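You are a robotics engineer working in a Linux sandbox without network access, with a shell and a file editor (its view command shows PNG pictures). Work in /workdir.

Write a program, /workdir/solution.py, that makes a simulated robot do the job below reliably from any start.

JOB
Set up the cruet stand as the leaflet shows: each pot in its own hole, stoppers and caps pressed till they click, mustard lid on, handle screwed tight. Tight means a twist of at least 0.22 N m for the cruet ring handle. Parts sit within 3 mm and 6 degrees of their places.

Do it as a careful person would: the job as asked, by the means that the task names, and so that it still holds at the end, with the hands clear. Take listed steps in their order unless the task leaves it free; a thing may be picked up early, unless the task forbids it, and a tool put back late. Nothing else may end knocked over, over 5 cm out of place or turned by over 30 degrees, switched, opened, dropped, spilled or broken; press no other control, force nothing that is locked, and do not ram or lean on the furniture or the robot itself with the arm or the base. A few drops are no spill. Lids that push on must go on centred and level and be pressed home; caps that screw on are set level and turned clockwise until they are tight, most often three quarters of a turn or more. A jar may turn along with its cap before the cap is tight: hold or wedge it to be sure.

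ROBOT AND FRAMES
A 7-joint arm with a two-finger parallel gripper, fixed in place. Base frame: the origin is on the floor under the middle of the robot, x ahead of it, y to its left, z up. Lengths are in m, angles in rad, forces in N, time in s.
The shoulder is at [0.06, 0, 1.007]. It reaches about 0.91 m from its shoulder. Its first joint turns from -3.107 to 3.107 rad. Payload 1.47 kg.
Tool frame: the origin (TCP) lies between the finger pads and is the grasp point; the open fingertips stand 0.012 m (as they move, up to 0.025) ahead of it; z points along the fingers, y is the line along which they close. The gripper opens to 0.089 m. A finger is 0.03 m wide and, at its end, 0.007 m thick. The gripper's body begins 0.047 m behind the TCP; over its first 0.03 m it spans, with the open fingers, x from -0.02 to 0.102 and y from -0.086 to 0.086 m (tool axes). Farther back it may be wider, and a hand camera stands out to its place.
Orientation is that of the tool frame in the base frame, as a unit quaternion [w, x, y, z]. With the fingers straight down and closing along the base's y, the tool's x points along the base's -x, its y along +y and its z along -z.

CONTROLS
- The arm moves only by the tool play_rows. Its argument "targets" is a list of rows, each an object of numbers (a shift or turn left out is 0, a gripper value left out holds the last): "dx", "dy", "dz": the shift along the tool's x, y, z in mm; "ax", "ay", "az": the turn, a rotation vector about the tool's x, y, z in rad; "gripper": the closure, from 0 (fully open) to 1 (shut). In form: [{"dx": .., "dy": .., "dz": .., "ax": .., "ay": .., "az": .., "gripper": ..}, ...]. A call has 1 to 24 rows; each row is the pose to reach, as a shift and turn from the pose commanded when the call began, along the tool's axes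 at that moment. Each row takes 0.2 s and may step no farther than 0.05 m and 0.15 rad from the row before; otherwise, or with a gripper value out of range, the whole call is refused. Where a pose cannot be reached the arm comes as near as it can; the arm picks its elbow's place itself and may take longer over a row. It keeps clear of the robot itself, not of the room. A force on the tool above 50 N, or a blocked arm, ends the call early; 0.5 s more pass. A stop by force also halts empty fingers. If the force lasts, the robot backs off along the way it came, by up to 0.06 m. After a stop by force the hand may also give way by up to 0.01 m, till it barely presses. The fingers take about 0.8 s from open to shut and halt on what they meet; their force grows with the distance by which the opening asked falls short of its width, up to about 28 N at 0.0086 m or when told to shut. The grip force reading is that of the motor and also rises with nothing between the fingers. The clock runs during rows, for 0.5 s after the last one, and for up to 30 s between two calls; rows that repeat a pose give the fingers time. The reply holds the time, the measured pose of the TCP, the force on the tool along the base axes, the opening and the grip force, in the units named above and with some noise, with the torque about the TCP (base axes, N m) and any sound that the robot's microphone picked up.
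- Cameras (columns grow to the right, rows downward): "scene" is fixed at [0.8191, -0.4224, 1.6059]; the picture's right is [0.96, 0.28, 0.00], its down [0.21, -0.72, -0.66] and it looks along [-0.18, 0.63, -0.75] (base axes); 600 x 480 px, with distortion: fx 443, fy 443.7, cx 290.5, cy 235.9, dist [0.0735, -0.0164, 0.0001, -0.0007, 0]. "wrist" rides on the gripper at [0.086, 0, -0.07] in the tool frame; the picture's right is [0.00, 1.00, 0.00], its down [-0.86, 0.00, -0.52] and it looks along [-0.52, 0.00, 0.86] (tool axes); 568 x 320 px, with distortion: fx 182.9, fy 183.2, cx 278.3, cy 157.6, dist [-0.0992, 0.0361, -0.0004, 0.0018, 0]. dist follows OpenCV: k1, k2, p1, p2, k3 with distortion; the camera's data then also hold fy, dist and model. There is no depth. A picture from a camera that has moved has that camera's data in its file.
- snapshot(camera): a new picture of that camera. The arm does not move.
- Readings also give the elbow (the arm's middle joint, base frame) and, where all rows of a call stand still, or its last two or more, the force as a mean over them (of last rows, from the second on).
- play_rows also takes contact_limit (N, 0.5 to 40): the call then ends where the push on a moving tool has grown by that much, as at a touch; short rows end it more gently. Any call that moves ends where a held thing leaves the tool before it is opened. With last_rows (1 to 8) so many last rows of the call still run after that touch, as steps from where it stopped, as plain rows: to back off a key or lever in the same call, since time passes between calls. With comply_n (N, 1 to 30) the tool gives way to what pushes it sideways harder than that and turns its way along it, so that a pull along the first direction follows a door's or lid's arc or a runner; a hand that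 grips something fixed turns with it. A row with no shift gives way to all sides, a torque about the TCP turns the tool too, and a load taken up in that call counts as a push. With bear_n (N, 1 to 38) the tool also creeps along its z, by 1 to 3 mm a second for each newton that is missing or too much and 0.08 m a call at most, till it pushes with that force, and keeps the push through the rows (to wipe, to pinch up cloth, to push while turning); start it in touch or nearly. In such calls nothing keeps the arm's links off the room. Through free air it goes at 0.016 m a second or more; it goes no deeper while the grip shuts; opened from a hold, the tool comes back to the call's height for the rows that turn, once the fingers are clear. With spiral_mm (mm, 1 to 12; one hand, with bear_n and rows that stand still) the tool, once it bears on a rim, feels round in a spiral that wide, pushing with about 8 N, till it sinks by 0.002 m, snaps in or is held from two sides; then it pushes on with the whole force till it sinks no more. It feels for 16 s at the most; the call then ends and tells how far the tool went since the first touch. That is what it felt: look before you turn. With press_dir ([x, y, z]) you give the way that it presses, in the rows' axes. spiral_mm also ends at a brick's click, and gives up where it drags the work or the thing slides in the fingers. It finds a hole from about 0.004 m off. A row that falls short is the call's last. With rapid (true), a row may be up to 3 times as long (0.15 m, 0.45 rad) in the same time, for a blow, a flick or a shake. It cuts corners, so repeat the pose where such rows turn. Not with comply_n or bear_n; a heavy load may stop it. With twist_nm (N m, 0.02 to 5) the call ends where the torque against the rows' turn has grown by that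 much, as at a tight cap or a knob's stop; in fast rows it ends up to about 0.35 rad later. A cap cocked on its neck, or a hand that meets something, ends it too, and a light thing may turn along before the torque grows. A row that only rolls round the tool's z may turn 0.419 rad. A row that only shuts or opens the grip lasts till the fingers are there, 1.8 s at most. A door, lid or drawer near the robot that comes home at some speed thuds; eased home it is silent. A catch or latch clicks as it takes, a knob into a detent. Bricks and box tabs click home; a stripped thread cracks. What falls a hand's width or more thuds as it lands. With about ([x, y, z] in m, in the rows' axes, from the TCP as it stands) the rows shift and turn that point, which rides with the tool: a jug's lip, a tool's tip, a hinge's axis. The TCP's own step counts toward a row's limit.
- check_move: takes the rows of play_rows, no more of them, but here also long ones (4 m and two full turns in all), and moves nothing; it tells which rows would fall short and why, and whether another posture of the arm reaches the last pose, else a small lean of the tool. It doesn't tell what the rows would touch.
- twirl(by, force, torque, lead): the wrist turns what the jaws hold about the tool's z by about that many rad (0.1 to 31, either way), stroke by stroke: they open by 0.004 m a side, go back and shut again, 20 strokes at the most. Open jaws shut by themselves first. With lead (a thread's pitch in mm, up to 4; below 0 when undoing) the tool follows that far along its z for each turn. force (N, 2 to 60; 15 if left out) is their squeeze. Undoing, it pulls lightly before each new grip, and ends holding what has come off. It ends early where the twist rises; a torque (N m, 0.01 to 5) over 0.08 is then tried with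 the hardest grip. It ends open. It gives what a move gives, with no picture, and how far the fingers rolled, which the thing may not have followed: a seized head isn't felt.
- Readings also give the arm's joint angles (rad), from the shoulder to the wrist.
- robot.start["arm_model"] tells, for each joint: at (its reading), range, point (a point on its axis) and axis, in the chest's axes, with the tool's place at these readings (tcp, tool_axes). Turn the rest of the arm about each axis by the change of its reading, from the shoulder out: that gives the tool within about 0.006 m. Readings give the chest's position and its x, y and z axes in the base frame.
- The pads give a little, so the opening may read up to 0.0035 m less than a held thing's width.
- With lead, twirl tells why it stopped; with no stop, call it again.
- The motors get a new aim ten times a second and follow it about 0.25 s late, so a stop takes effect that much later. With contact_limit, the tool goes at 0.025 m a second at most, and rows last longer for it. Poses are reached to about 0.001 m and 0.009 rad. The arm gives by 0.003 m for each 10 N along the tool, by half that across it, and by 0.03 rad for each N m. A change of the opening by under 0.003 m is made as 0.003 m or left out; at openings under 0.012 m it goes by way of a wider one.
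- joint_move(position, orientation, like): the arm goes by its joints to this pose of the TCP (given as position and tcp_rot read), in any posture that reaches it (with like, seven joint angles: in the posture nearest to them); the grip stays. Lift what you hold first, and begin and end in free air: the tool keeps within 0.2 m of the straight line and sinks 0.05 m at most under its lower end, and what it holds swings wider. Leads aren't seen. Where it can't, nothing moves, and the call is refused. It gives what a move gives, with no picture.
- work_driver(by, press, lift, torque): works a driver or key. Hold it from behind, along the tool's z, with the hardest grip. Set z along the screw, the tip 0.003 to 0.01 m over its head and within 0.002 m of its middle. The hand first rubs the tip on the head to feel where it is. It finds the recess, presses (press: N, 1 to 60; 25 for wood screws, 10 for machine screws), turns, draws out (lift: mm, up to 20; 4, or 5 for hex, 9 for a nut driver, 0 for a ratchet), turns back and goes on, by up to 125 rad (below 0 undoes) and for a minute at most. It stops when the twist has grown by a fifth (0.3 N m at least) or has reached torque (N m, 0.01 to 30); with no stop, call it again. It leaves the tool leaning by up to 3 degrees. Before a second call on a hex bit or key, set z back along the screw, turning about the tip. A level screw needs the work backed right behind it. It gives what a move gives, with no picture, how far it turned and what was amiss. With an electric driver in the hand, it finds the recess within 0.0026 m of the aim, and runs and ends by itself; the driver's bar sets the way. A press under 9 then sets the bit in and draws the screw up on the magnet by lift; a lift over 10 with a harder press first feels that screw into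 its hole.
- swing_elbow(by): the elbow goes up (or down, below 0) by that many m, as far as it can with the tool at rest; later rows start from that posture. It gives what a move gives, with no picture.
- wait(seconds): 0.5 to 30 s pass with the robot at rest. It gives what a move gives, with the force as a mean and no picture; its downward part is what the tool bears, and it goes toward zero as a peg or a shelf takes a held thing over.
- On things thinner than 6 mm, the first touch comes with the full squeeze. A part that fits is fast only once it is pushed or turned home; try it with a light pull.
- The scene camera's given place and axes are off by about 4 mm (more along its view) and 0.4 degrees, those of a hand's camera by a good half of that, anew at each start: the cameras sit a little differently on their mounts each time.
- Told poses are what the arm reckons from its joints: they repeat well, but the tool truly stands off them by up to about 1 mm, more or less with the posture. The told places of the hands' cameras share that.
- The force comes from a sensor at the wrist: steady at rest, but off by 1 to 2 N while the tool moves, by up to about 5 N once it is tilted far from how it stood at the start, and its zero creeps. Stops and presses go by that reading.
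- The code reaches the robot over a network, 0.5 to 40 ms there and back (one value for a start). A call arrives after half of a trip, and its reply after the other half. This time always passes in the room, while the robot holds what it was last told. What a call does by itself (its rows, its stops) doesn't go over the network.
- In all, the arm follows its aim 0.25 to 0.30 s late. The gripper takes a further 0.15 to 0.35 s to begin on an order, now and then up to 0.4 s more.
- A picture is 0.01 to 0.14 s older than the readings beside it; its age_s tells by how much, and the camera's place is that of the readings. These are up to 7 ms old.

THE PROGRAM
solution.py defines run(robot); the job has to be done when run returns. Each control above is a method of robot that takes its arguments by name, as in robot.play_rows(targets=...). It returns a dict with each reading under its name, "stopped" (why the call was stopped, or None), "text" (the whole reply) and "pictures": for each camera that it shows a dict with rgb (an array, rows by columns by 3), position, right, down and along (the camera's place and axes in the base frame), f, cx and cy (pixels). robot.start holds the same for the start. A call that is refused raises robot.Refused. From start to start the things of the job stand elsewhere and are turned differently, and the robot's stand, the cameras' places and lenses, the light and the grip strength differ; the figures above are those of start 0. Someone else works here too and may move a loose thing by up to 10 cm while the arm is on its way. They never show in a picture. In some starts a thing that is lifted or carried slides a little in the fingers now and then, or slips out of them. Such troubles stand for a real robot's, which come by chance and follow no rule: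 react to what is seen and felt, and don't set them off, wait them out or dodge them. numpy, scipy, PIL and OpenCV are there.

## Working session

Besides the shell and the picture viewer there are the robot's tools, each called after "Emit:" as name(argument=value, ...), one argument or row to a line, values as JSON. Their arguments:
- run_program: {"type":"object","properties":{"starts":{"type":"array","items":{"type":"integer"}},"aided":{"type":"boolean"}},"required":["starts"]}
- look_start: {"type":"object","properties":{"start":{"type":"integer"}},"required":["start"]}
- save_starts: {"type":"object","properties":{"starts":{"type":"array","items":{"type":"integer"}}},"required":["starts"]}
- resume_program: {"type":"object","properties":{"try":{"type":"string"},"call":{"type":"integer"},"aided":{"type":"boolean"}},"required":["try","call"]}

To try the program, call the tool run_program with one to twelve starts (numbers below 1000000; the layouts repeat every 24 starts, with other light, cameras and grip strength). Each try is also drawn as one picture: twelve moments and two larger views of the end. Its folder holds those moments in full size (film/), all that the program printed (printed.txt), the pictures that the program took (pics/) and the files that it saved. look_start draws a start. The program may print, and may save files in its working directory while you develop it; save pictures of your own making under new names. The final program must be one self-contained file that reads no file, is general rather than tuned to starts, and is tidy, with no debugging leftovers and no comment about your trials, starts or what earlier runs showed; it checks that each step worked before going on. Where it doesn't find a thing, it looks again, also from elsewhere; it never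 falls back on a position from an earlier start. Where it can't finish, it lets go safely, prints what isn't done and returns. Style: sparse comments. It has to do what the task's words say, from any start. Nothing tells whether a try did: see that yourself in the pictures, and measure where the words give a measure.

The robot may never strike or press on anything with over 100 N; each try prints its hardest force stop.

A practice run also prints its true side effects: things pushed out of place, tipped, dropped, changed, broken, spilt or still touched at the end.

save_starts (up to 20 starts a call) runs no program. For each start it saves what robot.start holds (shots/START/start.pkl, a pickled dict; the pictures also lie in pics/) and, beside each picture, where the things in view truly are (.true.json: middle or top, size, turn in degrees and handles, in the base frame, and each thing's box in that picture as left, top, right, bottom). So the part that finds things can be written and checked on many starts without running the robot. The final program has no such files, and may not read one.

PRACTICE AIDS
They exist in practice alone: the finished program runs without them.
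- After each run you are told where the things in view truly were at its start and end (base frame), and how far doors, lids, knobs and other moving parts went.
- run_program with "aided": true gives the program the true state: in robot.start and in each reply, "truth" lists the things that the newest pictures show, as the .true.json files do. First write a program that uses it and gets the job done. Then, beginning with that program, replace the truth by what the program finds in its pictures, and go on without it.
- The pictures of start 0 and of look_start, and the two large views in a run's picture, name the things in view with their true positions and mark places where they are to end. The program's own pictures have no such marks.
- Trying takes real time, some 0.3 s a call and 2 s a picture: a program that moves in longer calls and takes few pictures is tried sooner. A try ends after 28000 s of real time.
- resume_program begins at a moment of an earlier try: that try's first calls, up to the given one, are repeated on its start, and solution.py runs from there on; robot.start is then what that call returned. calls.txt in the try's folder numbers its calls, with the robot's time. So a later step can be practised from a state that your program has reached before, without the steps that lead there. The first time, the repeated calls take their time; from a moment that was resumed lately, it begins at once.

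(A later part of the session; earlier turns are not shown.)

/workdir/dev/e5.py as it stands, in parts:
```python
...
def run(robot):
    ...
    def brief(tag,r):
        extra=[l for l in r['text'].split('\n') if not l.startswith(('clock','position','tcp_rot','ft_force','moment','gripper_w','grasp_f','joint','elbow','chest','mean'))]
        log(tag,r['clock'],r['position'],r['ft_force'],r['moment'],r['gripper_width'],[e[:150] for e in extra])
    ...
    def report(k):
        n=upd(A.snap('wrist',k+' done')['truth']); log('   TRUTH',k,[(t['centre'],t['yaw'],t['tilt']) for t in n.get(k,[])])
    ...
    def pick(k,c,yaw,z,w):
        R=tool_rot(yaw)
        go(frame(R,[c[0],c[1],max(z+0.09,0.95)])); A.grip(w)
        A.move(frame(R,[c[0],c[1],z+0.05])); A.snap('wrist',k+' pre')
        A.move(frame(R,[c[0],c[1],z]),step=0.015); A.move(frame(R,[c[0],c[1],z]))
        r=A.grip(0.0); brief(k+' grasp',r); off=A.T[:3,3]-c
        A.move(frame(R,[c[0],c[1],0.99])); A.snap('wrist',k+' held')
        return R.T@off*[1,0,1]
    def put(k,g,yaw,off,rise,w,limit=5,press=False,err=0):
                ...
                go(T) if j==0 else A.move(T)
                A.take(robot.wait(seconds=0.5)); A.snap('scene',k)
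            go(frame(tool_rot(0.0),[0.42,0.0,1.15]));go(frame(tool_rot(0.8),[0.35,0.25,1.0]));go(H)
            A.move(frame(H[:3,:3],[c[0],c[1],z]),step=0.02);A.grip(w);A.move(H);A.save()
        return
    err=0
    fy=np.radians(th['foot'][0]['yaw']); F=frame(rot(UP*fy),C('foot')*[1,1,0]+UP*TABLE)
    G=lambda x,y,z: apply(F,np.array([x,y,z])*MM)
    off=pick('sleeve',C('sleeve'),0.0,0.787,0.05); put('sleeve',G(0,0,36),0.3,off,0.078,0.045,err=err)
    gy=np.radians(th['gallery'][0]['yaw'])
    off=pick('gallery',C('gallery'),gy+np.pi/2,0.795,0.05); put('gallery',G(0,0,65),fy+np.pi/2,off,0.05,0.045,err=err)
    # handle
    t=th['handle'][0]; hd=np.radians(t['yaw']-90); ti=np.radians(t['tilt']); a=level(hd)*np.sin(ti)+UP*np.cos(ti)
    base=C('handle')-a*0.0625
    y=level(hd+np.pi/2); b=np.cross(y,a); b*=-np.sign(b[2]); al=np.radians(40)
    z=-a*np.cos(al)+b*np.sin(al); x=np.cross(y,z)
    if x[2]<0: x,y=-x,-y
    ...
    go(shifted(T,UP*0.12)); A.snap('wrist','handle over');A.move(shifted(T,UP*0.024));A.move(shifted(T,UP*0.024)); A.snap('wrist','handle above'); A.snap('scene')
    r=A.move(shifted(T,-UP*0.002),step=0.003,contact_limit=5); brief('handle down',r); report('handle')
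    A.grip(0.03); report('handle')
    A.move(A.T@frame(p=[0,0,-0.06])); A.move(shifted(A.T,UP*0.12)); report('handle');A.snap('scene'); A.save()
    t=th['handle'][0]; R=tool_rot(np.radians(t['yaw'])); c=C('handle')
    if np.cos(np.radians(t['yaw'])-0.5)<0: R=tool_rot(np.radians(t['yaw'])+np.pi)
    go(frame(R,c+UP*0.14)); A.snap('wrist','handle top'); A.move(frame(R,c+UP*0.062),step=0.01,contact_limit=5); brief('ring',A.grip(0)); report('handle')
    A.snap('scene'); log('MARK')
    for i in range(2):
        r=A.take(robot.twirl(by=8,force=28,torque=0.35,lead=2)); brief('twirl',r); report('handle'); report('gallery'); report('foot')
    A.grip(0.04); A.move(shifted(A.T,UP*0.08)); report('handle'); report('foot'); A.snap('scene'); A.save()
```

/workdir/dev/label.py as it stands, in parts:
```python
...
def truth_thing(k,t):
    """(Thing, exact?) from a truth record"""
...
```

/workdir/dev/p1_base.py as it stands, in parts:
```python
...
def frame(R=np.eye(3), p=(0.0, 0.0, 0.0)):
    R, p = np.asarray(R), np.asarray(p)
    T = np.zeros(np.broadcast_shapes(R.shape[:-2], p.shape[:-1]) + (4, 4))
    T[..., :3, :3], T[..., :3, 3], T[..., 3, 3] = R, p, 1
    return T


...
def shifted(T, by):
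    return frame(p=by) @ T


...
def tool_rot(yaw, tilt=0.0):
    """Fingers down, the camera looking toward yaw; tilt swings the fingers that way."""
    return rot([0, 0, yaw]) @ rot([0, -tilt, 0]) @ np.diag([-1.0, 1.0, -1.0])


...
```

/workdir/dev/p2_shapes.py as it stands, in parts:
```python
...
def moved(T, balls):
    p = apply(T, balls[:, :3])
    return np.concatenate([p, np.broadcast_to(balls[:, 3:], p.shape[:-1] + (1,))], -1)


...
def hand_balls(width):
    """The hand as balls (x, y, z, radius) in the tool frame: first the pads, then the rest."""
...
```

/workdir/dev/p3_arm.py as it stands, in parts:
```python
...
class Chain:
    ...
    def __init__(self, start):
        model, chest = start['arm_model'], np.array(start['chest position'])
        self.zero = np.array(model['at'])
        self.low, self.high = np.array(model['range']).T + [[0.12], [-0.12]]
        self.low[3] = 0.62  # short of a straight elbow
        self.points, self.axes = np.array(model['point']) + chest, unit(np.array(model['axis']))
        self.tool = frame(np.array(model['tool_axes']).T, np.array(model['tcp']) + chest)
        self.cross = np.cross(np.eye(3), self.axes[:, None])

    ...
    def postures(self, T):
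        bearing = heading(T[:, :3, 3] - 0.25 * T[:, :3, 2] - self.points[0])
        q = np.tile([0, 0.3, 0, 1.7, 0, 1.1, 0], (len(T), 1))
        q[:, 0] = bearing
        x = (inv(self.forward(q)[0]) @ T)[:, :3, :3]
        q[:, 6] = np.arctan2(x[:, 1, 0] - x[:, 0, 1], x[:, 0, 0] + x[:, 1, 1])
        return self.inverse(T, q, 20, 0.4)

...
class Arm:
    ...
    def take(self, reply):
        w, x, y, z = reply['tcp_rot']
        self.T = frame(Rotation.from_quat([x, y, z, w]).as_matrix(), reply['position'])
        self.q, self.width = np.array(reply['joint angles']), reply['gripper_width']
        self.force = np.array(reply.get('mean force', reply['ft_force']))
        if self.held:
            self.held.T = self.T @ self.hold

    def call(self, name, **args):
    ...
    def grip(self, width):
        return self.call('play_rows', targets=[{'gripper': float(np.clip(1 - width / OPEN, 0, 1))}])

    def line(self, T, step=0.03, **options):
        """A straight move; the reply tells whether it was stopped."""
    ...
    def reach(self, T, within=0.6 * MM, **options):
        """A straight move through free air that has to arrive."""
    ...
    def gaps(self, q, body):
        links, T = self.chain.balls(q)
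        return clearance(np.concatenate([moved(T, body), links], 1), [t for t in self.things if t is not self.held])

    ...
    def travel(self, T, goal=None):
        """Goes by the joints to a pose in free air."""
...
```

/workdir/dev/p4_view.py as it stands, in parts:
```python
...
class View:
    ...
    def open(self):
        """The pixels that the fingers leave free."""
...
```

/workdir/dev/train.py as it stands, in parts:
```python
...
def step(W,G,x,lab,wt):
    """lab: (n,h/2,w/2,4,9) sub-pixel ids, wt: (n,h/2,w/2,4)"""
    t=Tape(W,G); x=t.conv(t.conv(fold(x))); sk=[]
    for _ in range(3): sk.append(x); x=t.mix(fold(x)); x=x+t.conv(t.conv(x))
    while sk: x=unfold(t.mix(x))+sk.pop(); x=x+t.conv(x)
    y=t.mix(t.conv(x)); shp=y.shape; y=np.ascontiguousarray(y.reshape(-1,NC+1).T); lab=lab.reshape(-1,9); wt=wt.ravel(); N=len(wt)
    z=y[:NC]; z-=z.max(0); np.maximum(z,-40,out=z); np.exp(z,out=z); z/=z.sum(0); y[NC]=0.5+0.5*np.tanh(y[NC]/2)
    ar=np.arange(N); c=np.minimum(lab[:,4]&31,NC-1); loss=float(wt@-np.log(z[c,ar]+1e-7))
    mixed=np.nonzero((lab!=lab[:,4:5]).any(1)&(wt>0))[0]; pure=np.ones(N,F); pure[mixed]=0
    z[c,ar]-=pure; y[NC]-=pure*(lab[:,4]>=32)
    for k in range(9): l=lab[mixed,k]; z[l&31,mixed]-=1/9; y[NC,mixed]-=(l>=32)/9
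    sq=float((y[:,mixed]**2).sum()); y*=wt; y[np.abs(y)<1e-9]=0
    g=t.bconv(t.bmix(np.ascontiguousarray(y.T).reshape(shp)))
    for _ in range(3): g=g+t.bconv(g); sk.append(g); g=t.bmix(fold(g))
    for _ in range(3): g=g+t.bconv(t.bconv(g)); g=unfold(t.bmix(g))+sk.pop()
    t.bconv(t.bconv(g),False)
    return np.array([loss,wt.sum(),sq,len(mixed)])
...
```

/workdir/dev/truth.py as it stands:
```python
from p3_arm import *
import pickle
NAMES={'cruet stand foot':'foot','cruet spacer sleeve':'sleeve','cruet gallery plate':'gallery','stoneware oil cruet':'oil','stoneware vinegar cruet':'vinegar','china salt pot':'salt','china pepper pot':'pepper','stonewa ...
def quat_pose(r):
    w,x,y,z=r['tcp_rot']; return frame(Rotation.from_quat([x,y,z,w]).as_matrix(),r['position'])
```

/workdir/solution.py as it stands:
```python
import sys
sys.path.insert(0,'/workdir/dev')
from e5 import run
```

Emit:
run_program(
  starts=[25],
  aided=true,
)

```text
start 25: the program ran to its end; ended at 186 s after 87 calls; force stops 0; side effects: none; picture: runs/013_start25/film.png
truly, at the start (base frame, m): cruet stand foot middle [0.472, 0.248, 0.789], turned -43.0 degrees; cruet spacer sleeve middle [0.745, -0.052, 0.762], turned -159.0 degrees; cruet gallery plate middle [0.681, 0.066, 0.771], turned -45.0 degrees; stoneware oil cruet middle [0.291, 0.448, 0.805], turned -33.0 degrees; stoneware vinegar cruet middle [0.446, 0.486, 0.797], turned 142.0 degrees; china salt pot middle [0.298, 0.351, 0.78], turned 80.0 degrees; china pepper pot middle [0.111, 0.352, 0.78], turned -178.0 degrees; stoneware mustard pot middle [0.591, -0.089, 0.775], turned -161.0 degrees; mustard pot lid middle [0.509, -0.054, 0.759], turned 133.0 degrees; cruet stopper middle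 [0.188, 0.407, 0.762], turned 153.0 degrees; cruet stopper middle [0.223, 0.299, 0.762], turned -176.0 degrees; shaker cap middle [0.396, 0.406, 0.757], turned -166.0 degrees; shaker cap middle [0.143, 0.473, 0.757], turned 174.0 degrees; cruet ring handle middle [0.355, 0.133, 0.749], turned 153.0 degrees; cruet pot board middle [0.223, 0.43, 0.751], turned -52.0 degrees
truly, at the end (base frame, m): cruet stand foot middle [0.472, 0.248, 0.789], turned -43.0 degrees; cruet spacer sleeve middle [0.746, -0.052, 0.762], turned -157.0 degrees; cruet gallery plate middle [0.471, 0.247, 0.777], turned -42.0 degrees; stoneware oil cruet middle [0.291, 0.448, 0.805], turned -33.0 degrees; stoneware vinegar cruet middle [0.446, 0.486, 0.797], turned 142.0 degrees; china salt pot middle [0.298, 0.351, 0.78], turned 80.0 degrees; china pepper pot middle [0.111, 0.352, 0.78], turned -178.0 degrees; stoneware mustard pot middle [0.591, -0.089, 0.775], turned -161.0 degrees; mustard pot lid middle [0.509, -0.054, 0.759], turned 133.0 degrees; cruet stopper middle [0.188, 0.407, 0.762], turned 153.0 degrees; cruet stopper middle [0.223, 0.299, 0.762], turned -176.0 degrees; shaker cap middle [0.396, 0.406, 0.757], turned -166.0 degrees; shaker cap middle [0.143, 0.473, 0.757], turned 174.0 degrees; cruet ring handle middle [0.472, 0.248, 0.887], turned -62.0 degrees; cruet stand leaflet middle [0.815, 0.239, 0.873], turned -48.0 degrees; cruet gallery board middle [0.64, 0.025, 0.75], turned -45.0 degrees
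```

```bash
cd /workdir/runs; cut -c1-300 013_start25/log.txt; tail -22 013_start25/calls.txt
```

```text
  jm 6.4s dq 4.99 err [ 0.02  0.01 -0.07 -0.01  0.06  0.01 -0.02]
sleeve grasp 12.6 [0.7451, -0.052, 0.7874] [0.1, 0.0, 0.2] [-0.01, 0.03, 0.0] 0.0261 []
  jm 7.4s dq 5.93 err [-0.15  0.    0.15 -0.   -0.   -0.    0.  ]
sleeve aim [0.4721 0.248  0.8014]
sleeve down 26.2 [0.4722, 0.2482, 0.8618] [-0.2, 0.0, 0.9] [-0.01, 0.01, 0.0] 0.0 ["stopped in row 10: the force on the tool changed by as much as was asked; the commanded pose now lies on the row's line, as far along as the tool got"]
sleeve spiral 43.3 [0.4734, 0.2503, 0.862] [-2.6, -2.4, 8.1] [-0.1, 0.09, -0.02] 0.0 ['the tool went since the first touch: [0.0014, 0.002, 0.0]']
sleeve down2 44.2 [0.4732, 0.2502, 0.862] [0.5, 0.4, 0.3] [-0.05, 0.08, 0.01] 0.0 ["stopped in row 2: the force on the tool changed by as much as was asked; the commanded pose now lies on the row's line, as far along as the tool got"]
sleeve open 45.8 [0.4735, 0.2502, 0.8618] [0.1, 0.0, 0.0] [0.0, 0.02, 0.0] 0.0447 []
   TRUTH sleeve [([0.746, -0.052, 0.762], -157.0, 0)]
gallery grasp 60.1 [0.6812, 0.0657, 0.7955] [0.2, 0.2, 0.0] [-0.02, 0.02, 0.01] 0.0261 []
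  jm 2.4s dq 0.72 err [-0.07  0.    0.07 -0.   -0.    0.   -0.  ]
gallery aim [0.472  0.2479 0.8295]
gallery down 69.1 [0.4717, 0.2476, 0.8624] [0.2, -0.4, -0.4] [-0.02, 0.04, 0.01] 0.0261 ["stopped in row 9: the force on the tool changed by as much as was asked; the commanded pose now lies on the row's line, as far along as the tool got"]
gallery spiral 74.8 [0.4714, 0.2471, 0.8081] [0.2, -0.1, -0.3] [0.04, 0.06, 0.0] 0.0261 ['the tool went since the first touch: [-0.0002, -0.0008, -0.0541]', 'stopped in row 3: it sank and bears again, or is held from two sides; the commanded pose is now the measured one']
gallery down2 76.7 [0.4714, 0.2466, 0.8267] [-0.3, -0.8, -1.8] [0.01, 0.07, 0.0] 0.0261 []
gallery open 77.9 [0.4715, 0.2468, 0.8276] [0.1, 0.0, 0.1] [0.02, 0.02, 0.0] 0.0447 []
   TRUTH gallery [([0.471, 0.247, 0.777], -42.0, 0)]
handle at 86.0 [0.3554, 0.1345, 0.7688] [-0.4, 0.3, -0.4] [-0.06, -0.02, 0.06] 0.0348 []
handle grasp 87.3 [0.3554, 0.1345, 0.7688] [-0.2, 0.2, -0.5] [-0.07, -0.02, 0.05] 0.012 []
handle aim [0.4586 0.2334 0.8823]
handle down 95.9 [0.4583, 0.2333, 0.8879] [0.0, -1.2, 0.2] [0.1, 0.07, 0.13] 0.012 ["stopped in row 9: the force on the tool changed by as much as was asked; the commanded pose now lies on the row's line, as far along as the tool got"]
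   TRUTH handle [([0.472, 0.248, 0.888], 136.0, 0)]
   TRUTH handle [([0.472, 0.248, 0.888], 136.0, 0)]
   TRUTH handle [([0.472, 0.248, 0.888], 136.0, 0)]
ring 109.8 [0.4717, 0.2479, 0.9496] [1.1, 0.7, 0.2] [0.02, 0.03, 0.02] 0.0081 []
   TRUTH handle [([0.472, 0.248, 0.888], 136.0, 0)]
MARK
twirl 145.8 [0.4715, 0.2475, 0.9482] [0.2, -0.2, 0.2] [0.03, 0.03, 0.0] 0.0147 ['fingers rolled: 7.994', 'strokes: 4']
   TRUTH handle [([0.472, 0.248, 0.887], 38.0, 0)]
   TRUTH gallery [([0.471, 0.247, 0.777], -42.0, 0)]
   TRUTH foot [([0.472, 0.248, 0.789], -43.0, 0)]
twirl 183.4 [0.4717, 0.2478, 0.947] [0.0, -0.1, 0.3] [0.04, 0.0, 0.0] 0.0147 ['fingers rolled: 7.994', 'strokes: 4']
   TRUTH handle [([0.472, 0.248, 0.887], -62.0, 0)]
   TRUTH gallery [([0.471, 0.247, 0.777], -42.0, 0)]
   TRUTH foot [([0.472, 0.248, 0.789], -43.0, 0)]
   TRUTH handle [([0.472, 0.248, 0.887], -62.0, 0)]
   TRUTH foot [([0.472, 0.248, 0.789], -43.0, 0)]
66 99.4 s play_rows
67 99.4 s snapshot
68 99.4 s snapshot
69 104.8 s joint_move
70 104.8 s snapshot
71 108.5 s play_rows
72 109.8 s play_rows
73 109.8 s snapshot
74 109.8 s snapshot
75 145.8 s twirl
76 145.8 s snapshot
77 145.8 s snapshot
78 145.8 s snapshot
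79 183.4 s twirl
80 183.4 s snapshot
81 183.4 s snapshot
82 183.4 s snapshot
83 184.8 s play_rows
84 185.7 s play_rows
85 185.7 s snapshot
86 185.7 s snapshot
87 185.8 s snapshot
```

```bash
cd /workdir/dev; python3 - <<'E'
s=open('e5.py').read()
s=s.replace("""    off=pick('sleeve',C('sleeve'),0.0,0.787,0.05); put(""","""    for _ in range(3):
        off=pick('sleeve',C('sleeve'),0.0,0.782,0.05); brief('lifted',A.r); A.take(robot.wait(seconds=1)); brief('w',A.r)
        if A.r['gripper_width']>0.02: break
        report('sleeve')
    put(""")
s=s.replace("for i in range(2):\n        r=A.take(robot.twirl(by=8","for i in range(2):\n        r=A.take(robot.twirl(by=8")
open('e5.py','w').write(s)
E
cat ../nets/n3.log
```

```text
188912 params 987 pictures
500 loss 0.3826 edge 0.2985 43s
1000 loss 0.4294 edge 0.3108 84s
1500 loss 0.4281 edge 0.3125 125s
```

Emit:
run_program(
  starts=[25],
  aided=true,
)

```text
start 25: the program ran to its end; ended at 97 s after 83 calls; force stops 0; side effects: none; picture: runs/014_start25/film.png
truly, at the start (base frame, m): cruet stand foot middle [0.472, 0.248, 0.789], turned -43.0 degrees; cruet spacer sleeve middle [0.745, -0.052, 0.762], turned -159.0 degrees; cruet gallery plate middle [0.681, 0.066, 0.771], turned -45.0 degrees; stoneware oil cruet middle [0.291, 0.448, 0.805], turned -33.0 degrees; stoneware vinegar cruet middle [0.446, 0.486, 0.797], turned 142.0 degrees; china salt pot middle [0.298, 0.351, 0.78], turned 80.0 degrees; china pepper pot middle [0.111, 0.352, 0.78], turned -178.0 degrees; stoneware mustard pot middle [0.591, -0.089, 0.775], turned -161.0 degrees; mustard pot lid middle [0.509, -0.054, 0.759], turned 133.0 degrees; cruet stopper middle [0.188, 0.407, 0.762], turned 153.0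 degrees; cruet stopper middle [0.223, 0.299, 0.762], turned -176.0 degrees; shaker cap middle [0.396, 0.406, 0.757], turned -166.0 degrees; shaker cap middle [0.143, 0.473, 0.757], turned 174.0 degrees; cruet ring handle middle [0.355, 0.133, 0.749], turned 153.0 degrees; cruet pot board middle [0.223, 0.43, 0.751], turned -52.0 degrees
truly, at the end (base frame, m): cruet stand foot middle [0.509, 0.292, 0.789], turned -42.0 degrees; cruet spacer sleeve middle [0.695, 0.097, 0.776], turned 13.0 degrees; cruet gallery plate middle [0.68, 0.066, 0.771], turned -45.0 degrees; stoneware oil cruet middle [0.291, 0.448, 0.805], turned -33.0 degrees; stoneware vinegar cruet middle [0.446, 0.486, 0.797], turned 142.0 degrees; china salt pot middle [0.298, 0.351, 0.78], turned 80.0 degrees; china pepper pot middle [0.111, 0.352, 0.78], turned -178.0 degrees; stoneware mustard pot middle [0.591, -0.09, 0.775], turned -161.0 degrees; mustard pot lid middle [0.509, -0.054, 0.759], turned 133.0 degrees; cruet stopper middle [0.188, 0.407, 0.762], turned 153.0 degrees; cruet stopper middle [0.223, 0.299, 0.762], turned -176.0 degrees; shaker cap middle [0.396, 0.406, 0.757], turned -166.0 degrees; shaker cap middle [0.143, 0.473, 0.757], turned 174.0 degrees; cruet ring handle middle [0.488, 0.257, 0.768], turned 140.0 degrees; cruet gallery board middle [0.64, 0.024, 0.75], turned -45.0 degrees; cruet stand leaflet middle [0.815, 0.239, 0.873], turned -48.0 degrees
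```

```bash
cd /workdir/runs; cut -c1-300 014_start25/log.txt; tail -16 014_start25/calls.txt
```

```text
  jm 6.4s dq 4.99 err [ 0.03  0.   -0.07  0.    0.06  0.   -0.02]
sleeve grasp 12.5 [0.7453, -0.0518, 0.7822] [-0.1, -0.1, 0.1] [0.0, 0.0, -0.01] 0.0261 []
lifted 14.4 [0.7424, -0.0527, 0.9902] [0.2, -0.2, 0.1] [0.02, 0.04, 0.0] 0.0261 []
w 15.9 [0.7426, -0.0525, 0.9898] [0.0, 0.0, -0.2] [0.0, 0.0, 0.0] 0.0261 []
  jm 4.1s dq 2.76 err [-0.27  0.54 -0.14 -0.82  0.07  0.29  3.15]
sleeve aim [0.4723 0.2481 0.7962]
sleeve down 32.7 [0.4721, 0.2483, 0.7935] [0.2, 0.0, 0.0] [0.0, 0.03, 0.01] 0.0 []
sleeve open 34.2 [0.472, 0.2481, 0.7938] [0.0, 0.0, 0.0] [0.0, 0.01, 0.01] 0.0453 []
   TRUTH sleeve [([0.682, 0.104, 0.776], 9.0, 0)]
gallery grasp 46.3 [0.68, 0.0661, 0.7898] [-1.7, 1.9, 4.9] [-0.05, 0.0, -0.07] 0.0411 []
  jm 2.3s dq 0.61 err [-0.06  0.    0.05 -0.   -0.   -0.   -0.  ]
gallery aim [0.4716 0.2475 0.8238]
gallery down 56.5 [0.4713, 0.2472, 0.8224] [0.1, 0.1, 0.2] [-0.01, 0.02, 0.01] 0.0 []
gallery open 57.9 [0.471, 0.2475, 0.8222] [0.1, 0.1, 0.2] [-0.01, 0.01, 0.0] 0.0453 []
   TRUTH gallery [([0.68, 0.066, 0.771], -45.0, 0)]
handle at 65.9 [0.3553, 0.1342, 0.7683] [-0.4, 0.4, -0.3] [-0.05, -0.04, 0.08] 0.0351 []
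handle grasp 67.3 [0.3552, 0.1342, 0.7684] [-0.5, 0.3, -0.2] [-0.05, -0.03, 0.09] 0.012 []
handle aim [0.459  0.2336 0.882 ]
handle down 75.9 [0.4593, 0.2337, 0.8802] [0.5, -1.1, -0.1] [0.05, 0.12, 0.12] 0.012 []
   TRUTH handle [([0.472, 0.248, 0.88], 136.0, 0)]
   TRUTH handle [([0.488, 0.257, 0.768], 140.0, 90)]
   TRUTH handle [([0.488, 0.257, 0.768], 140.0, 90)]
ring 90.1 [0.4879, 0.2568, 0.83] [0.3, 0.2, 0.1] [-0.03, 0.04, 0.0] 0.0 []
   TRUTH handle [([0.488, 0.257, 0.768], 140.0, 90)]
MARK
twirl 92.2 [0.4879, 0.2568, 0.8301] [0.3, 0.1, 0.0] [-0.01, 0.04, 0.0] 0.0 ['fingers rolled: 0.0', 'strokes: 0', 'stopped: the jaws are shut, and hold nothing']
   TRUTH handle [([0.488, 0.257, 0.768], 140.0, 90)]
   TRUTH gallery [([0.68, 0.066, 0.771], -45.0, 0)]
   TRUTH foot [([0.509, 0.292, 0.789], -42.0, 0)]
twirl 94.3 [0.4879, 0.2568, 0.8301] [0.4, 0.2, 0.1] [-0.02, 0.05, 0.0] 0.0 ['fingers rolled: 0.0', 'strokes: 0', 'stopped: the jaws are shut, and hold nothing']
   TRUTH handle [([0.488, 0.257, 0.768], 140.0, 90)]
   TRUTH gallery [([0.68, 0.066, 0.771], -45.0, 0)]
   TRUTH foot [([0.509, 0.292, 0.789], -42.0, 0)]
   TRUTH handle [([0.488, 0.257, 0.768], 140.0, 90)]
   TRUTH foot [([0.509, 0.292, 0.789], -42.0, 0)]
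68 90.1 s play_rows
69 90.2 s snapshot
70 90.2 s snapshot
71 92.2 s twirl
72 92.2 s snapshot
73 92.2 s snapshot
74 92.2 s snapshot
75 94.3 s twirl
76 94.3 s snapshot
77 94.3 s snapshot
78 94.3 s snapshot
79 95.7 s play_rows
80 96.8 s play_rows
81 96.8 s snapshot
82 96.8 s snapshot
83 96.9 s snapshot
```

Emit:
run_program(
  starts=[1,73],
  aided=true,
)

```text
start 1: the program ran to its end; ended at 108 s after 86 calls; force stops 0; side effects: none; picture: runs/015_start1/film.png
truly, at the start (base frame, m): cruet stand foot middle [0.472, 0.249, 0.789], turned -43.0 degrees; cruet spacer sleeve middle [0.745, -0.052, 0.762], turned -159.0 degrees; cruet gallery plate middle [0.681, 0.066, 0.771], turned -45.0 degrees; stoneware oil cruet middle [0.291, 0.448, 0.805], turned -33.0 degrees; stoneware vinegar cruet middle [0.445, 0.486, 0.797], turned 142.0 degrees; china salt pot middle [0.298, 0.351, 0.78], turned 80.0 degrees; china pepper pot middle [0.111, 0.352, 0.78], turned -178.0 degrees; stoneware mustard pot middle [0.591, -0.089, 0.775], turned -161.0 degrees; mustard pot lid middle [0.509, -0.054, 0.759], turned 133.0 degrees; cruet stopper middle [0.187, 0.407, 0.762], turned 153.0 degrees; cruet stopper middle [0.223, 0.299, 0.762], turned -176.0 degrees; shaker cap middle [0.396, 0.406, 0.757], turned -166.0 degrees; shaker cap middle [0.142, 0.473, 0.757], turned 174.0 degrees; cruet ring handle middle [0.355, 0.133, 0.749], turned 153.0 degrees; cruet pot board middle [0.223, 0.43, 0.751], turned -52.0 degrees
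truly, at the end (base frame, m): cruet stand foot middle [0.472, 0.248, 0.789], turned -43.0 degrees; cruet spacer sleeve middle [0.473, 0.249, 0.776], turned -142.0 degrees; cruet gallery plate middle [0.471, 0.247, 0.805], turned -43.0 degrees; stoneware oil cruet middle [0.291, 0.448, 0.805], turned -33.0 degrees; stoneware vinegar cruet middle [0.445, 0.486, 0.797], turned 142.0 degrees; china salt pot middle [0.298, 0.351, 0.78], turned 80.0 degrees; china pepper pot middle [0.111, 0.352, 0.78], turned -178.0 degrees; stoneware mustard pot middle [0.591, -0.089, 0.775], turned -161.0 degrees; mustard pot lid middle [0.509, -0.054, 0.759], turned 133.0 degrees; shaker cap middle [0.396, 0.406, 0.757], turned -166.0 degrees; cruet ring handle middle [0.355, 0.133, 0.749], turned 153.0 degrees; cruet gallery board middle [0.64, 0.025, 0.75], turned -45.0 degrees; cruet pot board middle [0.223, 0.43, 0.751], turned -52.0 degrees

start 73: the program ran to its end; ended at 108 s after 86 calls; force stops 0; side effects: none; picture: runs/015_start73/film.png
truly, at the start (base frame, m): cruet stand foot middle [0.472, 0.248, 0.789], turned -43.0 degrees; cruet spacer sleeve middle [0.745, -0.052, 0.762], turned -159.0 degrees; cruet gallery plate middle [0.681, 0.066, 0.771], turned -45.0 degrees; stoneware oil cruet middle [0.291, 0.448, 0.805], turned -33.0 degrees; stoneware vinegar cruet middle [0.446, 0.486, 0.797], turned 142.0 degrees; china salt pot middle [0.298, 0.351, 0.78], turned 80.0 degrees; china pepper pot middle [0.111, 0.352, 0.78], turned -178.0 degrees; stoneware mustard pot middle [0.591, -0.089, 0.775], turned -161.0 degrees; mustard pot lid middle [0.509, -0.054, 0.759], turned 133.0 degrees; cruet stopper middle [0.188, 0.407,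 0.762], turned 153.0 degrees; cruet stopper middle [0.223, 0.299, 0.762], turned -176.0 degrees; shaker cap middle [0.396, 0.406, 0.757], turned -166.0 degrees; shaker cap middle [0.143, 0.473, 0.757], turned 174.0 degrees; cruet ring handle middle [0.355, 0.133, 0.749], turned 153.0 degrees; cruet gallery board middle [0.64, 0.025, 0.75], turned -45.0 degrees; cruet stand leaflet middle [0.815, 0.239, 0.873], turned -48.0 degrees
truly, at the end (base frame, m): cruet stand foot middle [0.472, 0.248, 0.789], turned -43.0 degrees; cruet spacer sleeve middle [0.472, 0.249, 0.776], turned -141.0 degrees; cruet gallery plate middle [0.471, 0.247, 0.805], turned -43.0 degrees; stoneware oil cruet middle [0.291, 0.448, 0.805], turned -33.0 degrees; stoneware vinegar cruet middle [0.446, 0.486, 0.797], turned 142.0 degrees; china salt pot middle [0.298, 0.351, 0.78], turned 80.0 degrees; china pepper pot middle [0.111, 0.352, 0.78], turned -178.0 degrees; stoneware mustard pot middle [0.591, -0.089, 0.775], turned -161.0 degrees; mustard pot lid middle [0.509, -0.054, 0.759], turned 133.0 degrees; cruet stopper middle [0.188, 0.407, 0.762], turned 153.0 degrees; cruet stopper middle [0.223, 0.299, 0.762], turned -176.0 degrees; shaker cap middle [0.396, 0.406, 0.757], turned -166.0 degrees; shaker cap middle [0.143, 0.473, 0.757], turned 174.0 degrees; cruet ring handle middle [0.355, 0.133, 0.749], turned 153.0 degrees; cruet gallery board middle [0.64, 0.025, 0.75], turned -45.0 degrees; cruet pot board middle [0.223, 0.43, 0.751], turned -52.0 degrees
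```

```bash
cd /workdir/runs; cut -c1-300 015_start1/log.txt; tail -14 015_start1/calls.txt; cut -c1-300 015_start73/log.txt | tail -22
```

```text
sleeve grasp 14.3 [0.7442, -0.0527, 0.7814] [0.6, 0.3, 0.3] [-0.06, 0.08, -0.01] 0.026 []
lifted 16.3 [0.7427, -0.0511, 0.9907] [0.1, 0.2, 0.1] [-0.03, 0.01, 0.01] 0.026 []
w 17.8 [0.7428, -0.0511, 0.9898] [0.1, 0.1, -0.1] [-0.01, 0.02, 0.0] 0.026 []
  jm 7.4s dq 5.91 err [-0.15  0.    0.16 -0.   -0.    0.    0.01]
sleeve aim [0.4712 0.2488 0.7954]
sleeve down 33.9 [0.4716, 0.2489, 0.7953] [-0.5, -0.3, 3.3] [-0.04, 0.12, 0.01] 0.026 []
sleeve open 35.1 [0.4715, 0.249, 0.7938] [0.1, -0.1, 0.1] [0.01, 0.02, 0.0] 0.0452 []
   TRUTH sleeve [([0.473, 0.249, 0.776], -142.0, 0)]
gallery grasp 50.1 [0.6813, 0.0659, 0.7949] [0.6, -0.2, 0.1] [0.03, 0.08, 0.0] 0.026 []
  jm 1.7s dq 0.72 err [-0.05 -0.    0.05  0.    0.   -0.    0.  ]
gallery aim [0.4721 0.2491 0.8289]
gallery down 58.3 [0.4723, 0.2494, 0.8566] [-0.5, 0.0, 0.6] [0.0, -0.03, 0.0] 0.026 ["stopped in row 11: the force on the tool changed by as much as was asked; the commanded pose now lies on the row's line, as far along as the tool got"]
gallery spiral 67.2 [0.4708, 0.2471, 0.8285] [-0.3, -0.8, 0.6] [0.01, -0.06, -0.01] 0.026 ['the tool went since the first touch: [-0.0015, -0.0024, -0.0281]', 'stopped in row 3: it sank and bears again, or is held from two sides; the commanded pose is now the measured one']
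gallery down2 67.9 [0.4709, 0.2472, 0.8285] [-0.9, -0.8, 2.4] [-0.01, -0.03, -0.01] 0.026 []
gallery open 69.3 [0.4707, 0.2471, 0.8264] [-0.3, -0.4, 0.0] [0.06, -0.04, 0.0] 0.0444 []
   TRUTH gallery [([0.471, 0.247, 0.805], -42.0, 0)]
handle at 77.0 [0.3555, 0.134, 0.793] [-0.6, -0.3, 1.5] [0.13, -0.12, 0.04] 0.0344 ["stopped in row 5: the force on the tool changed by as much as was asked; the commanded pose now lies on the row's line, as far along as the tool got"]
handle grasp 78.3 [0.3555, 0.134, 0.7931] [-0.4, -0.1, 1.3] [0.12, -0.11, 0.04] 0.0 []
handle aim [0.4423 0.2165 0.8798]
handle down 87.1 [0.4424, 0.2162, 0.878] [-0.2, 0.6, -0.4] [-0.04, -0.05, -0.06] 0.0 []
   TRUTH handle [([0.355, 0.133, 0.749], 153.0, 95)]
   TRUTH handle [([0.355, 0.133, 0.749], 153.0, 95)]
   TRUTH handle [([0.355, 0.133, 0.749], 153.0, 95)]
ring 101.5 [0.3549, 0.1331, 0.811] [-0.1, 0.5, 0.0] [-0.07, -0.02, 0.0] 0.0 []
   TRUTH handle [([0.355, 0.133, 0.749], 153.0, 95)]
MARK
twirl 103.7 [0.3549, 0.133, 0.811] [-0.1, 0.4, -0.1] [-0.06, -0.01, 0.0] 0.0 ['fingers rolled: 0.0', 'strokes: 0', 'stopped: the jaws are shut, and hold nothing']
   TRUTH handle [([0.355, 0.133, 0.749], 153.0, 95)]
   TRUTH gallery [([0.471, 0.247, 0.805], -43.0, 0)]
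   TRUTH foot [([0.472, 0.248, 0.789], -43.0, 0)]
twirl 105.8 [0.3549, 0.1331, 0.811] [-0.1, 0.5, 0.0] [-0.08, -0.01, 0.0] 0.0 ['fingers rolled: 0.0', 'strokes: 0', 'stopped: the jaws are shut, and hold nothing']
   TRUTH handle [([0.355, 0.133, 0.749], 153.0, 95)]
   TRUTH gallery [([0.471, 0.247, 0.805], -43.0, 0)]
   TRUTH foot [([0.472, 0.248, 0.789], -43.0, 0)]
   TRUTH handle [([0.355, 0.133, 0.749], 153.0, 95)]
   TRUTH foot [([0.472, 0.248, 0.789], -43.0, 0)]
73 101.6 s snapshot
74 103.7 s twirl
75 103.7 s snapshot
76 103.7 s snapshot
77 103.7 s snapshot
78 105.8 s twirl
79 105.8 s snapshot
80 105.8 s snapshot
81 105.8 s snapshot
82 107.2 s play_rows
83 108.2 s play_rows
84 108.2 s snapshot
85 108.2 s snapshot
86 108.2 s snapshot
gallery open 67.7 [0.4709, 0.2469, 0.8294] [-0.4, -0.1, -0.1] [0.01, -0.06, 0.0] 0.0447 []
   TRUTH gallery [([0.471, 0.247, 0.805], -43.0, 0)]
handle at 75.5 [0.3563, 0.134, 0.7921] [-0.7, 0.1, -0.9] [-0.11, 0.01, 0.08] 0.0348 ["stopped in row 5: the force on the tool changed by as much as was asked; the commanded pose now lies on the row's line, as far along as the tool got"]
handle grasp 76.9 [0.3563, 0.134, 0.7921] [-0.7, 0.2, -1.3] [-0.15, 0.01, 0.09] 0.0 []
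handle aim [0.4431 0.216  0.8802]
handle down 85.7 [0.4432, 0.2162, 0.8794] [0.4, -0.5, -0.2] [0.08, 0.04, 0.06] 0.0 []
   TRUTH handle [([0.355, 0.133, 0.749], 153.0, 95)]
   TRUTH handle [([0.355, 0.133, 0.749], 153.0, 95)]
   TRUTH handle [([0.355, 0.133, 0.749], 153.0, 95)]
ring 100.8 [0.3546, 0.133, 0.8106] [0.0, 0.1, 0.1] [0.0, 0.01, 0.01] 0.0 []
   TRUTH handle [([0.355, 0.133, 0.749], 153.0, 95)]
MARK
twirl 103.0 [0.3546, 0.133, 0.8106] [0.0, 0.3, 0.0] [-0.02, 0.0, 0.02] 0.0 ['fingers rolled: 0.0', 'strokes: 0', 'stopped: the jaws are shut, and hold nothing']
   TRUTH handle [([0.355, 0.133, 0.749], 153.0, 95)]
   TRUTH gallery [([0.471, 0.247, 0.805], -43.0, 0)]
   TRUTH foot [([0.472, 0.248, 0.789], -43.0, 0)]
twirl 105.1 [0.3546, 0.133, 0.8107] [-0.1, 0.2, 0.0] [-0.03, -0.02, 0.01] 0.0 ['fingers rolled: 0.0', 'strokes: 0', 'stopped: the jaws are shut, and hold nothing']
   TRUTH handle [([0.355, 0.133, 0.749], 153.0, 95)]
   TRUTH gallery [([0.471, 0.247, 0.805], -43.0, 0)]
   TRUTH foot [([0.472, 0.248, 0.789], -43.0, 0)]
   TRUTH handle [([0.355, 0.133, 0.749], 153.0, 95)]
   TRUTH foot [([0.472, 0.248, 0.789], -43.0, 0)]
```

```bash
cd /workdir/dev; grep -n "" ../runs/015_start1/calls.txt | sed -n 38,56p; cat > e6.py <<'E'
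from label import *
def run(robot):
    st=pickle.load(open('../015_start1/../009_start1/shots.pkl','rb')) if 0 else None
    A=Arm(robot,[]) if 'arm_model' in robot.start else None
    print(robot.start.keys())
E
cd ..; sed -i 's/from e5 import run/from e6 import run/' solution.py
```

```text
38:38 58.4 s snapshot
39:39 67.2 s play_rows
40:40 67.9 s play_rows
41:41 67.9 s snapshot
42:42 69.3 s play_rows
43:43 70.4 s play_rows
44:44 70.4 s snapshot
45:45 71.6 s play_rows
46:46 73.1 s joint_move
47:47 74.2 s play_rows
48:48 75.4 s play_rows
49:49 75.4 s snapshot
50:50 77.0 s play_rows
51:51 78.3 s play_rows
52:52 80.1 s play_rows
53:53 80.1 s snapshot
54:54 82.7 s joint_move
55:55 82.7 s snapshot
56:56 83.9 s play_rows
```

```bash
cd /workdir/dev; ls ../shots | head -50 | tr '\n' ' '; cat > e6.py <<'E'
from label import *
def run(robot):
    st=pickle.load(open('/workdir/shots/1/start.pkl','rb')); robot.start.update({k:st[k] for k in('arm_model','chest position')})
    tr=lambda cam='scene':{NAMES.get(t['name']):t for t in robot.snapshot(camera=cam)['truth']}
    th=tr(); things=[truth_thing(k,t)[0] for k,t in th.items() if k]; A=Arm(robot,things)
    H=[t for t in things if t.kind=='handle'][0]; F=[t for t in things if t.kind=='foot'][0]
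    def rep(tag):
        t=tr(); log(tag,[(k,t[k]['centre'],t[k]['yaw'],t[k]['tilt']) for k in('handle','gallery','foot') if k in t])
    best=None
    for al in np.arange(30,100,10)*DEG:
      for sy in(1,-1):
       for sz in (1,-1):
        for h in (.045,.055):
          z=np.array([0,sz*np.sin(al),-np.cos(al)]); y=np.array([sy,0,0.]); G=frame(np.c_[np.cross(y,z),y,z],[0,0,h])@frame(p=[0,0,-.015])
          T=H.T@G; b=np.vstack(hand_balls(.03)); T=shifted(T,UP*max(0,TABLE+.002-(moved(T,b)[:,2]-b[:,3]).min())); 
          if T[2,2]>-.3: continue
          q,ok=A.chain.postures(T[None]); A.things=[t for t in things if t is not H]; g=A.gaps(q,b)[0]
          if not ok[0] or g<.0015 or T[2,3]>.775: continue
          G=inv(H.T)@T
          for ang in np.arange(0,360,15)*DEG:
            P=F.T@frame(rot(UP*ang),[0,0,.08])@G; q,ok=A.chain.postures(P[None])
            if ok[0] and A.gaps(q,b)[0]>.01 and (best is None or al<best[0]): best=(al,T,P)
    al,T,P=best; log(al); A.things=things
    A.grip(.03); A.travel(shifted(T,UP*.1)); A.line(T,.01,contact_limit=5); A.grip(0); A.held=H; A.hold=inv(A.T)@H.T; A.line(shifted(A.T,UP*.15))
    A.travel(shifted(P,UP*.08)); A.reach(shifted(P,UP*.022)); A.line(shifted(P,-UP*.002),.003,contact_limit=5); rep('down')
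    A.held=None; A.grip(.03); rep('open'); A.line(A.T@frame(p=[0,0,-.06])); A.line(shifted(A.T,UP*.12))
    t=tr()['handle']; H.T=truth_thing('handle',t)[0].T; c=np.array(t['centre']); yaw=t['yaw']*DEG
    R=tool_rot(yaw if np.cos(yaw-.5)<0 else yaw+np.pi) if abs(np.cos(yaw-.5))<.9 else tool_rot(yaw if np.cos(yaw-.5)<0 else yaw+np.pi)
    A.travel(frame(R,c+UP*.14)); A.line(frame(R,c+UP*.056),.01,contact_limit=5); A.grip(0); rep('ring')
    A.call('wait',seconds=.5); log('MARK')
    for i in range(2): A.call('twirl',by=8,force=28,torque=.35,lead=2); rep('twirl')
E
cat ../nets/n3.log
```

```text
0 1 10 11 12 13 14 15 16 17 18 19 2 20 21 22 23 24 25 26 27 28 29 3 30 31 32 33 34 35 36 37 38 39 4 5 6 7 8 9 188912 params 987 pictures
500 loss 0.3826 edge 0.2985 43s
1000 loss 0.4294 edge 0.3108 84s
1500 loss 0.4281 edge 0.3125 125s
2000 loss 0.4252 edge 0.3144 168s
2500 loss 0.4239 edge 0.3143 210s
3000 loss 0.4097 edge 0.3085 252s
3500 loss 0.4166 edge 0.3108 295s
4000 loss 0.4154 edge 0.3094 337s
4500 loss 0.4056 edge 0.3025 376s
5000 loss 0.3953 edge 0.3017 415s
5500 loss 0.4141 edge 0.3066 453s
6000 loss 0.3984 edge 0.3032 491s
6500 loss 0.3889 edge 0.3019 529s
7000 loss 0.3863 edge 0.3032 568s
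7500 loss 0.4136 edge 0.3093 607s
8000 loss 0.4236 edge 0.3084 645s
8500 loss 0.4221 edge 0.3130 683s
```

Emit:
resume_program(
  try="015_start1",
  call=45,
  aided=true,
)

```text
start 1: the program ran to its end; ended at 183 s after 29 calls; force stops 0; side effects: none; picture: runs/016_start1/film.png
truly, at the start (base frame, m): cruet stand foot middle [0.472, 0.249, 0.789], turned -43.0 degrees; cruet spacer sleeve middle [0.745, -0.052, 0.762], turned -159.0 degrees; cruet gallery plate middle [0.681, 0.066, 0.771], turned -45.0 degrees; stoneware oil cruet middle [0.291, 0.448, 0.805], turned -33.0 degrees; stoneware vinegar cruet middle [0.445, 0.486, 0.797], turned 142.0 degrees; china salt pot middle [0.298, 0.351, 0.78], turned 80.0 degrees; china pepper pot middle [0.111, 0.352, 0.78], turned -178.0 degrees; stoneware mustard pot middle [0.591, -0.089, 0.775], turned -161.0 degrees; mustard pot lid middle [0.509, -0.054, 0.759], turned 133.0 degrees; cruet stopper middle [0.187, 0.407, 0.762], turned 153.0 degrees; cruet stopper middle [0.223, 0.299, 0.762], turned -176.0 degrees; shaker cap middle [0.396, 0.406, 0.757], turned -166.0 degrees; shaker cap middle [0.142, 0.473, 0.757], turned 174.0 degrees; cruet ring handle middle [0.355, 0.133, 0.749], turned 153.0 degrees; cruet pot board middle [0.223, 0.43, 0.751], turned -52.0 degrees
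truly, at the end (base frame, m): cruet stand foot middle [0.472, 0.248, 0.789], turned -43.0 degrees; cruet gallery plate middle [0.471, 0.247, 0.805], turned -42.0 degrees; stoneware oil cruet middle [0.291, 0.448, 0.805], turned -33.0 degrees; stoneware vinegar cruet middle [0.445, 0.486, 0.797], turned 142.0 degrees; china salt pot middle [0.298, 0.351, 0.78], turned 80.0 degrees; china pepper pot middle [0.111, 0.352, 0.78], turned -178.0 degrees; stoneware mustard pot middle [0.591, -0.089, 0.775], turned -161.0 degrees; mustard pot lid middle [0.509, -0.054, 0.759], turned 133.0 degrees; cruet stopper middle [0.187, 0.407, 0.762], turned 153.0 degrees; cruet stopper middle [0.223, 0.299, 0.762], turned -176.0 degrees; shaker cap middle [0.396, 0.406, 0.757], turned -166.0 degrees; shaker cap middle [0.142, 0.473, 0.757], turned 174.0 degrees; cruet ring handle middle [0.472, 0.248, 0.887], turned -21.0 degrees; cruet gallery board middle [0.64, 0.025, 0.75], turned -45.0 degrees; cruet stand leaflet middle [0.815, 0.239, 0.873], turned -48.0 degrees; cruet pot board middle [0.223, 0.43, 0.751], turned -52.0 degrees
```

```bash
cd /workdir/runs; d=$(ls -d 016*); cut -c1-400 $d/log.txt; tail -12 $d/calls.txt
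```

```text
1.0471975511965976
    . 74.3 play_rows {'n': 1, 'to': [0.662]} [0.4707, 0.2468, 0.9898] [0.6, 0.2, 0.0] 0.0296
    . 75.5 joint_move {} [0.3507, 0.1248, 0.8709] [-0.1, -0.2, 0.0] 0.0296
    . 80.1 play_rows {'contact_limit': 5, 'n': 11, 'to': [-57.6, -0.2, 81.8, 0.002, 0.002, -0.003]} [0.3511, 0.1252, 0.7707] [-0.1, 0.3, 0.5] 0.0296
    . 81.4 play_rows {'n': 1, 'to': [1.0]} [0.3512, 0.1252, 0.7706] [0.1, 0.3, 0.7] 0.012
    . 83.0 play_rows {'n': 5, 'to': [85.7, -0.0, -123.1, 0.0, 0.0, 0.0]} [0.3513, 0.126, 0.9214] [-0.6, -0.3, -1.5] 0.012
    . 85.7 joint_move {} [0.4442, 0.1996, 0.9549] [-0.3, -0.2, -0.7] 0.012
    . 88.3 joint_move {} [0.4764, 0.2685, 0.9516] [-0.2, 0.1, -0.4] 0.012
    . 89.3 play_rows {'n': 2, 'to': [50.2, 0.4, 28.7, 0.001, 0.003, 0.002]} [0.4778, 0.2691, 0.8947] [-0.2, 0.2, -0.3] 0.012
    . 90.0 play_rows {'n': 1, 'to': [0.4, -0.9, 1.2, 0.0, -0.008, -0.004]} [0.4766, 0.2687, 0.8928] [-0.1, 0.7, -0.7] 0.012
    . 90.8 play_rows {'n': 1, 'to': [-0.9, 0.2, -0.4, -0.0, 0.008, 0.001]} [0.4764, 0.2684, 0.8941] [0.2, 0.3, -0.6] 0.012
    . 92.9 play_rows {'contact_limit': 5, 'n': 9, 'to': [21.1, 0.5, 12.1, -0.003, -0.003, 0.006]} [0.477, 0.2692, 0.8776] [0.3, 0.5, 0.8] 0.012 stopped in row 8: the force on the tool changed by as much as was asked; the commanded pose now lies on the row's line, as far along as the tool got
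down [('handle', [0.472, 0.248, 0.888], -4.0, 0), ('gallery', [0.471, 0.247, 0.805], -42.0, 0), ('foot', [0.472, 0.248, 0.789], -43.0, 0)]
    . 94.3 play_rows {'n': 1, 'to': [0.662]} [0.4764, 0.2678, 0.8777] [-0.2, 0.0, 1.0] 0.03
open [('handle', [0.472, 0.248, 0.888], -4.0, 0), ('gallery', [0.471, 0.247, 0.805], -42.0, 0), ('foot', [0.472, 0.248, 0.789], -43.0, 0)]
    . 95.7 play_rows {'n': 3, 'to': [0.0, 0.0, -60.0, 0.0, 0.0, 0.0]} [0.4835, 0.302, 0.8979] [0.3, 0.2, 0.5] 0.03 out of reach, approached as far as the arm can: row 3 (row 3: the arm is stretched; short by 0.019 m and 0.0 rad)
    . 97.0 play_rows {'n': 4, 'to': [-104.0, 0.7, -59.8, 0.0, 0.0, 0.0]} [0.4814, 0.3007, 0.927] [-0.3, 0.5, 0.9] 0.03 out of reach, approached as far as the arm can: row 2 (row 2: the arm is stretched; short by 0.031 m and 0.0 rad)
    . 98.7 joint_move {} [0.5147, 0.2715, 1.0357] [0.1, -0.4, 0.6] 0.03
    . 100.2 joint_move {} [0.4721, 0.248, 1.1478] [-0.3, 0.3, 0.1] 0.03
    . 101.4 joint_move {} [0.4722, 0.248, 1.0284] [-0.3, 0.1, 0.1] 0.03
    . 105.4 play_rows {'contact_limit': 5, 'n': 9, 'to': [-0.2, -0.3, 84.4, 0.004, -0.0, -0.002]} [0.4718, 0.2481, 0.943] [0.0, 0.1, 0.1] 0.03
    . 106.7 play_rows {'n': 1, 'to': [1.0]} [0.4717, 0.2484, 0.9443] [0.3, 0.7, 0.2] 0.008
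ring [('handle', [0.472, 0.248, 0.888], -4.0, 0), ('gallery', [0.471, 0.247, 0.805], -42.0, 0), ('foot', [0.472, 0.248, 0.789], -43.0, 0)]
    . 107.8 wait {'seconds': 0.5} [0.4717, 0.2484, 0.9443] [0.1, 0.9, 0.6] 0.008
MARK
    . 137.7 twirl {'by': 8, 'force': 28, 'torque': 0.35, 'lead': 2} [0.4721, 0.2473, 0.9429] [-0.4, 0.2, 0.0] 0.0144 fingers rolled: 7.994 strokes: 4
twirl [('handle', [0.472, 0.248, 0.887], -102.0, 0), ('gallery', [0.471, 0.247, 0.805], -42.0, 0), ('foot', [0.472, 0.248, 0.789], -43.0, 0)]
    . 183.0 twirl {'by': 8, 'force': 28, 'torque': 0.35, 'lead': 2} [0.4723, 0.2482, 0.9412] [-0.7, 0.3, 0.4] 0.0144 fingers rolled: 7.994 strokes: 4
twirl [('handle', [0.472, 0.248, 0.887], -21.0, 0), ('gallery', [0.471, 0.247, 0.805], -42.0, 0), ('foot', [0.472, 0.248, 0.789], -43.0, 0)]
63 97.0 s snapshot
64 98.7 s joint_move
65 100.2 s joint_move
66 101.4 s joint_move
67 105.4 s play_rows
68 106.7 s play_rows
69 106.7 s snapshot
70 107.8 s wait
71 137.7 s twirl
72 137.7 s snapshot
73 183.0 s twirl
74 183.0 s snapshot
```

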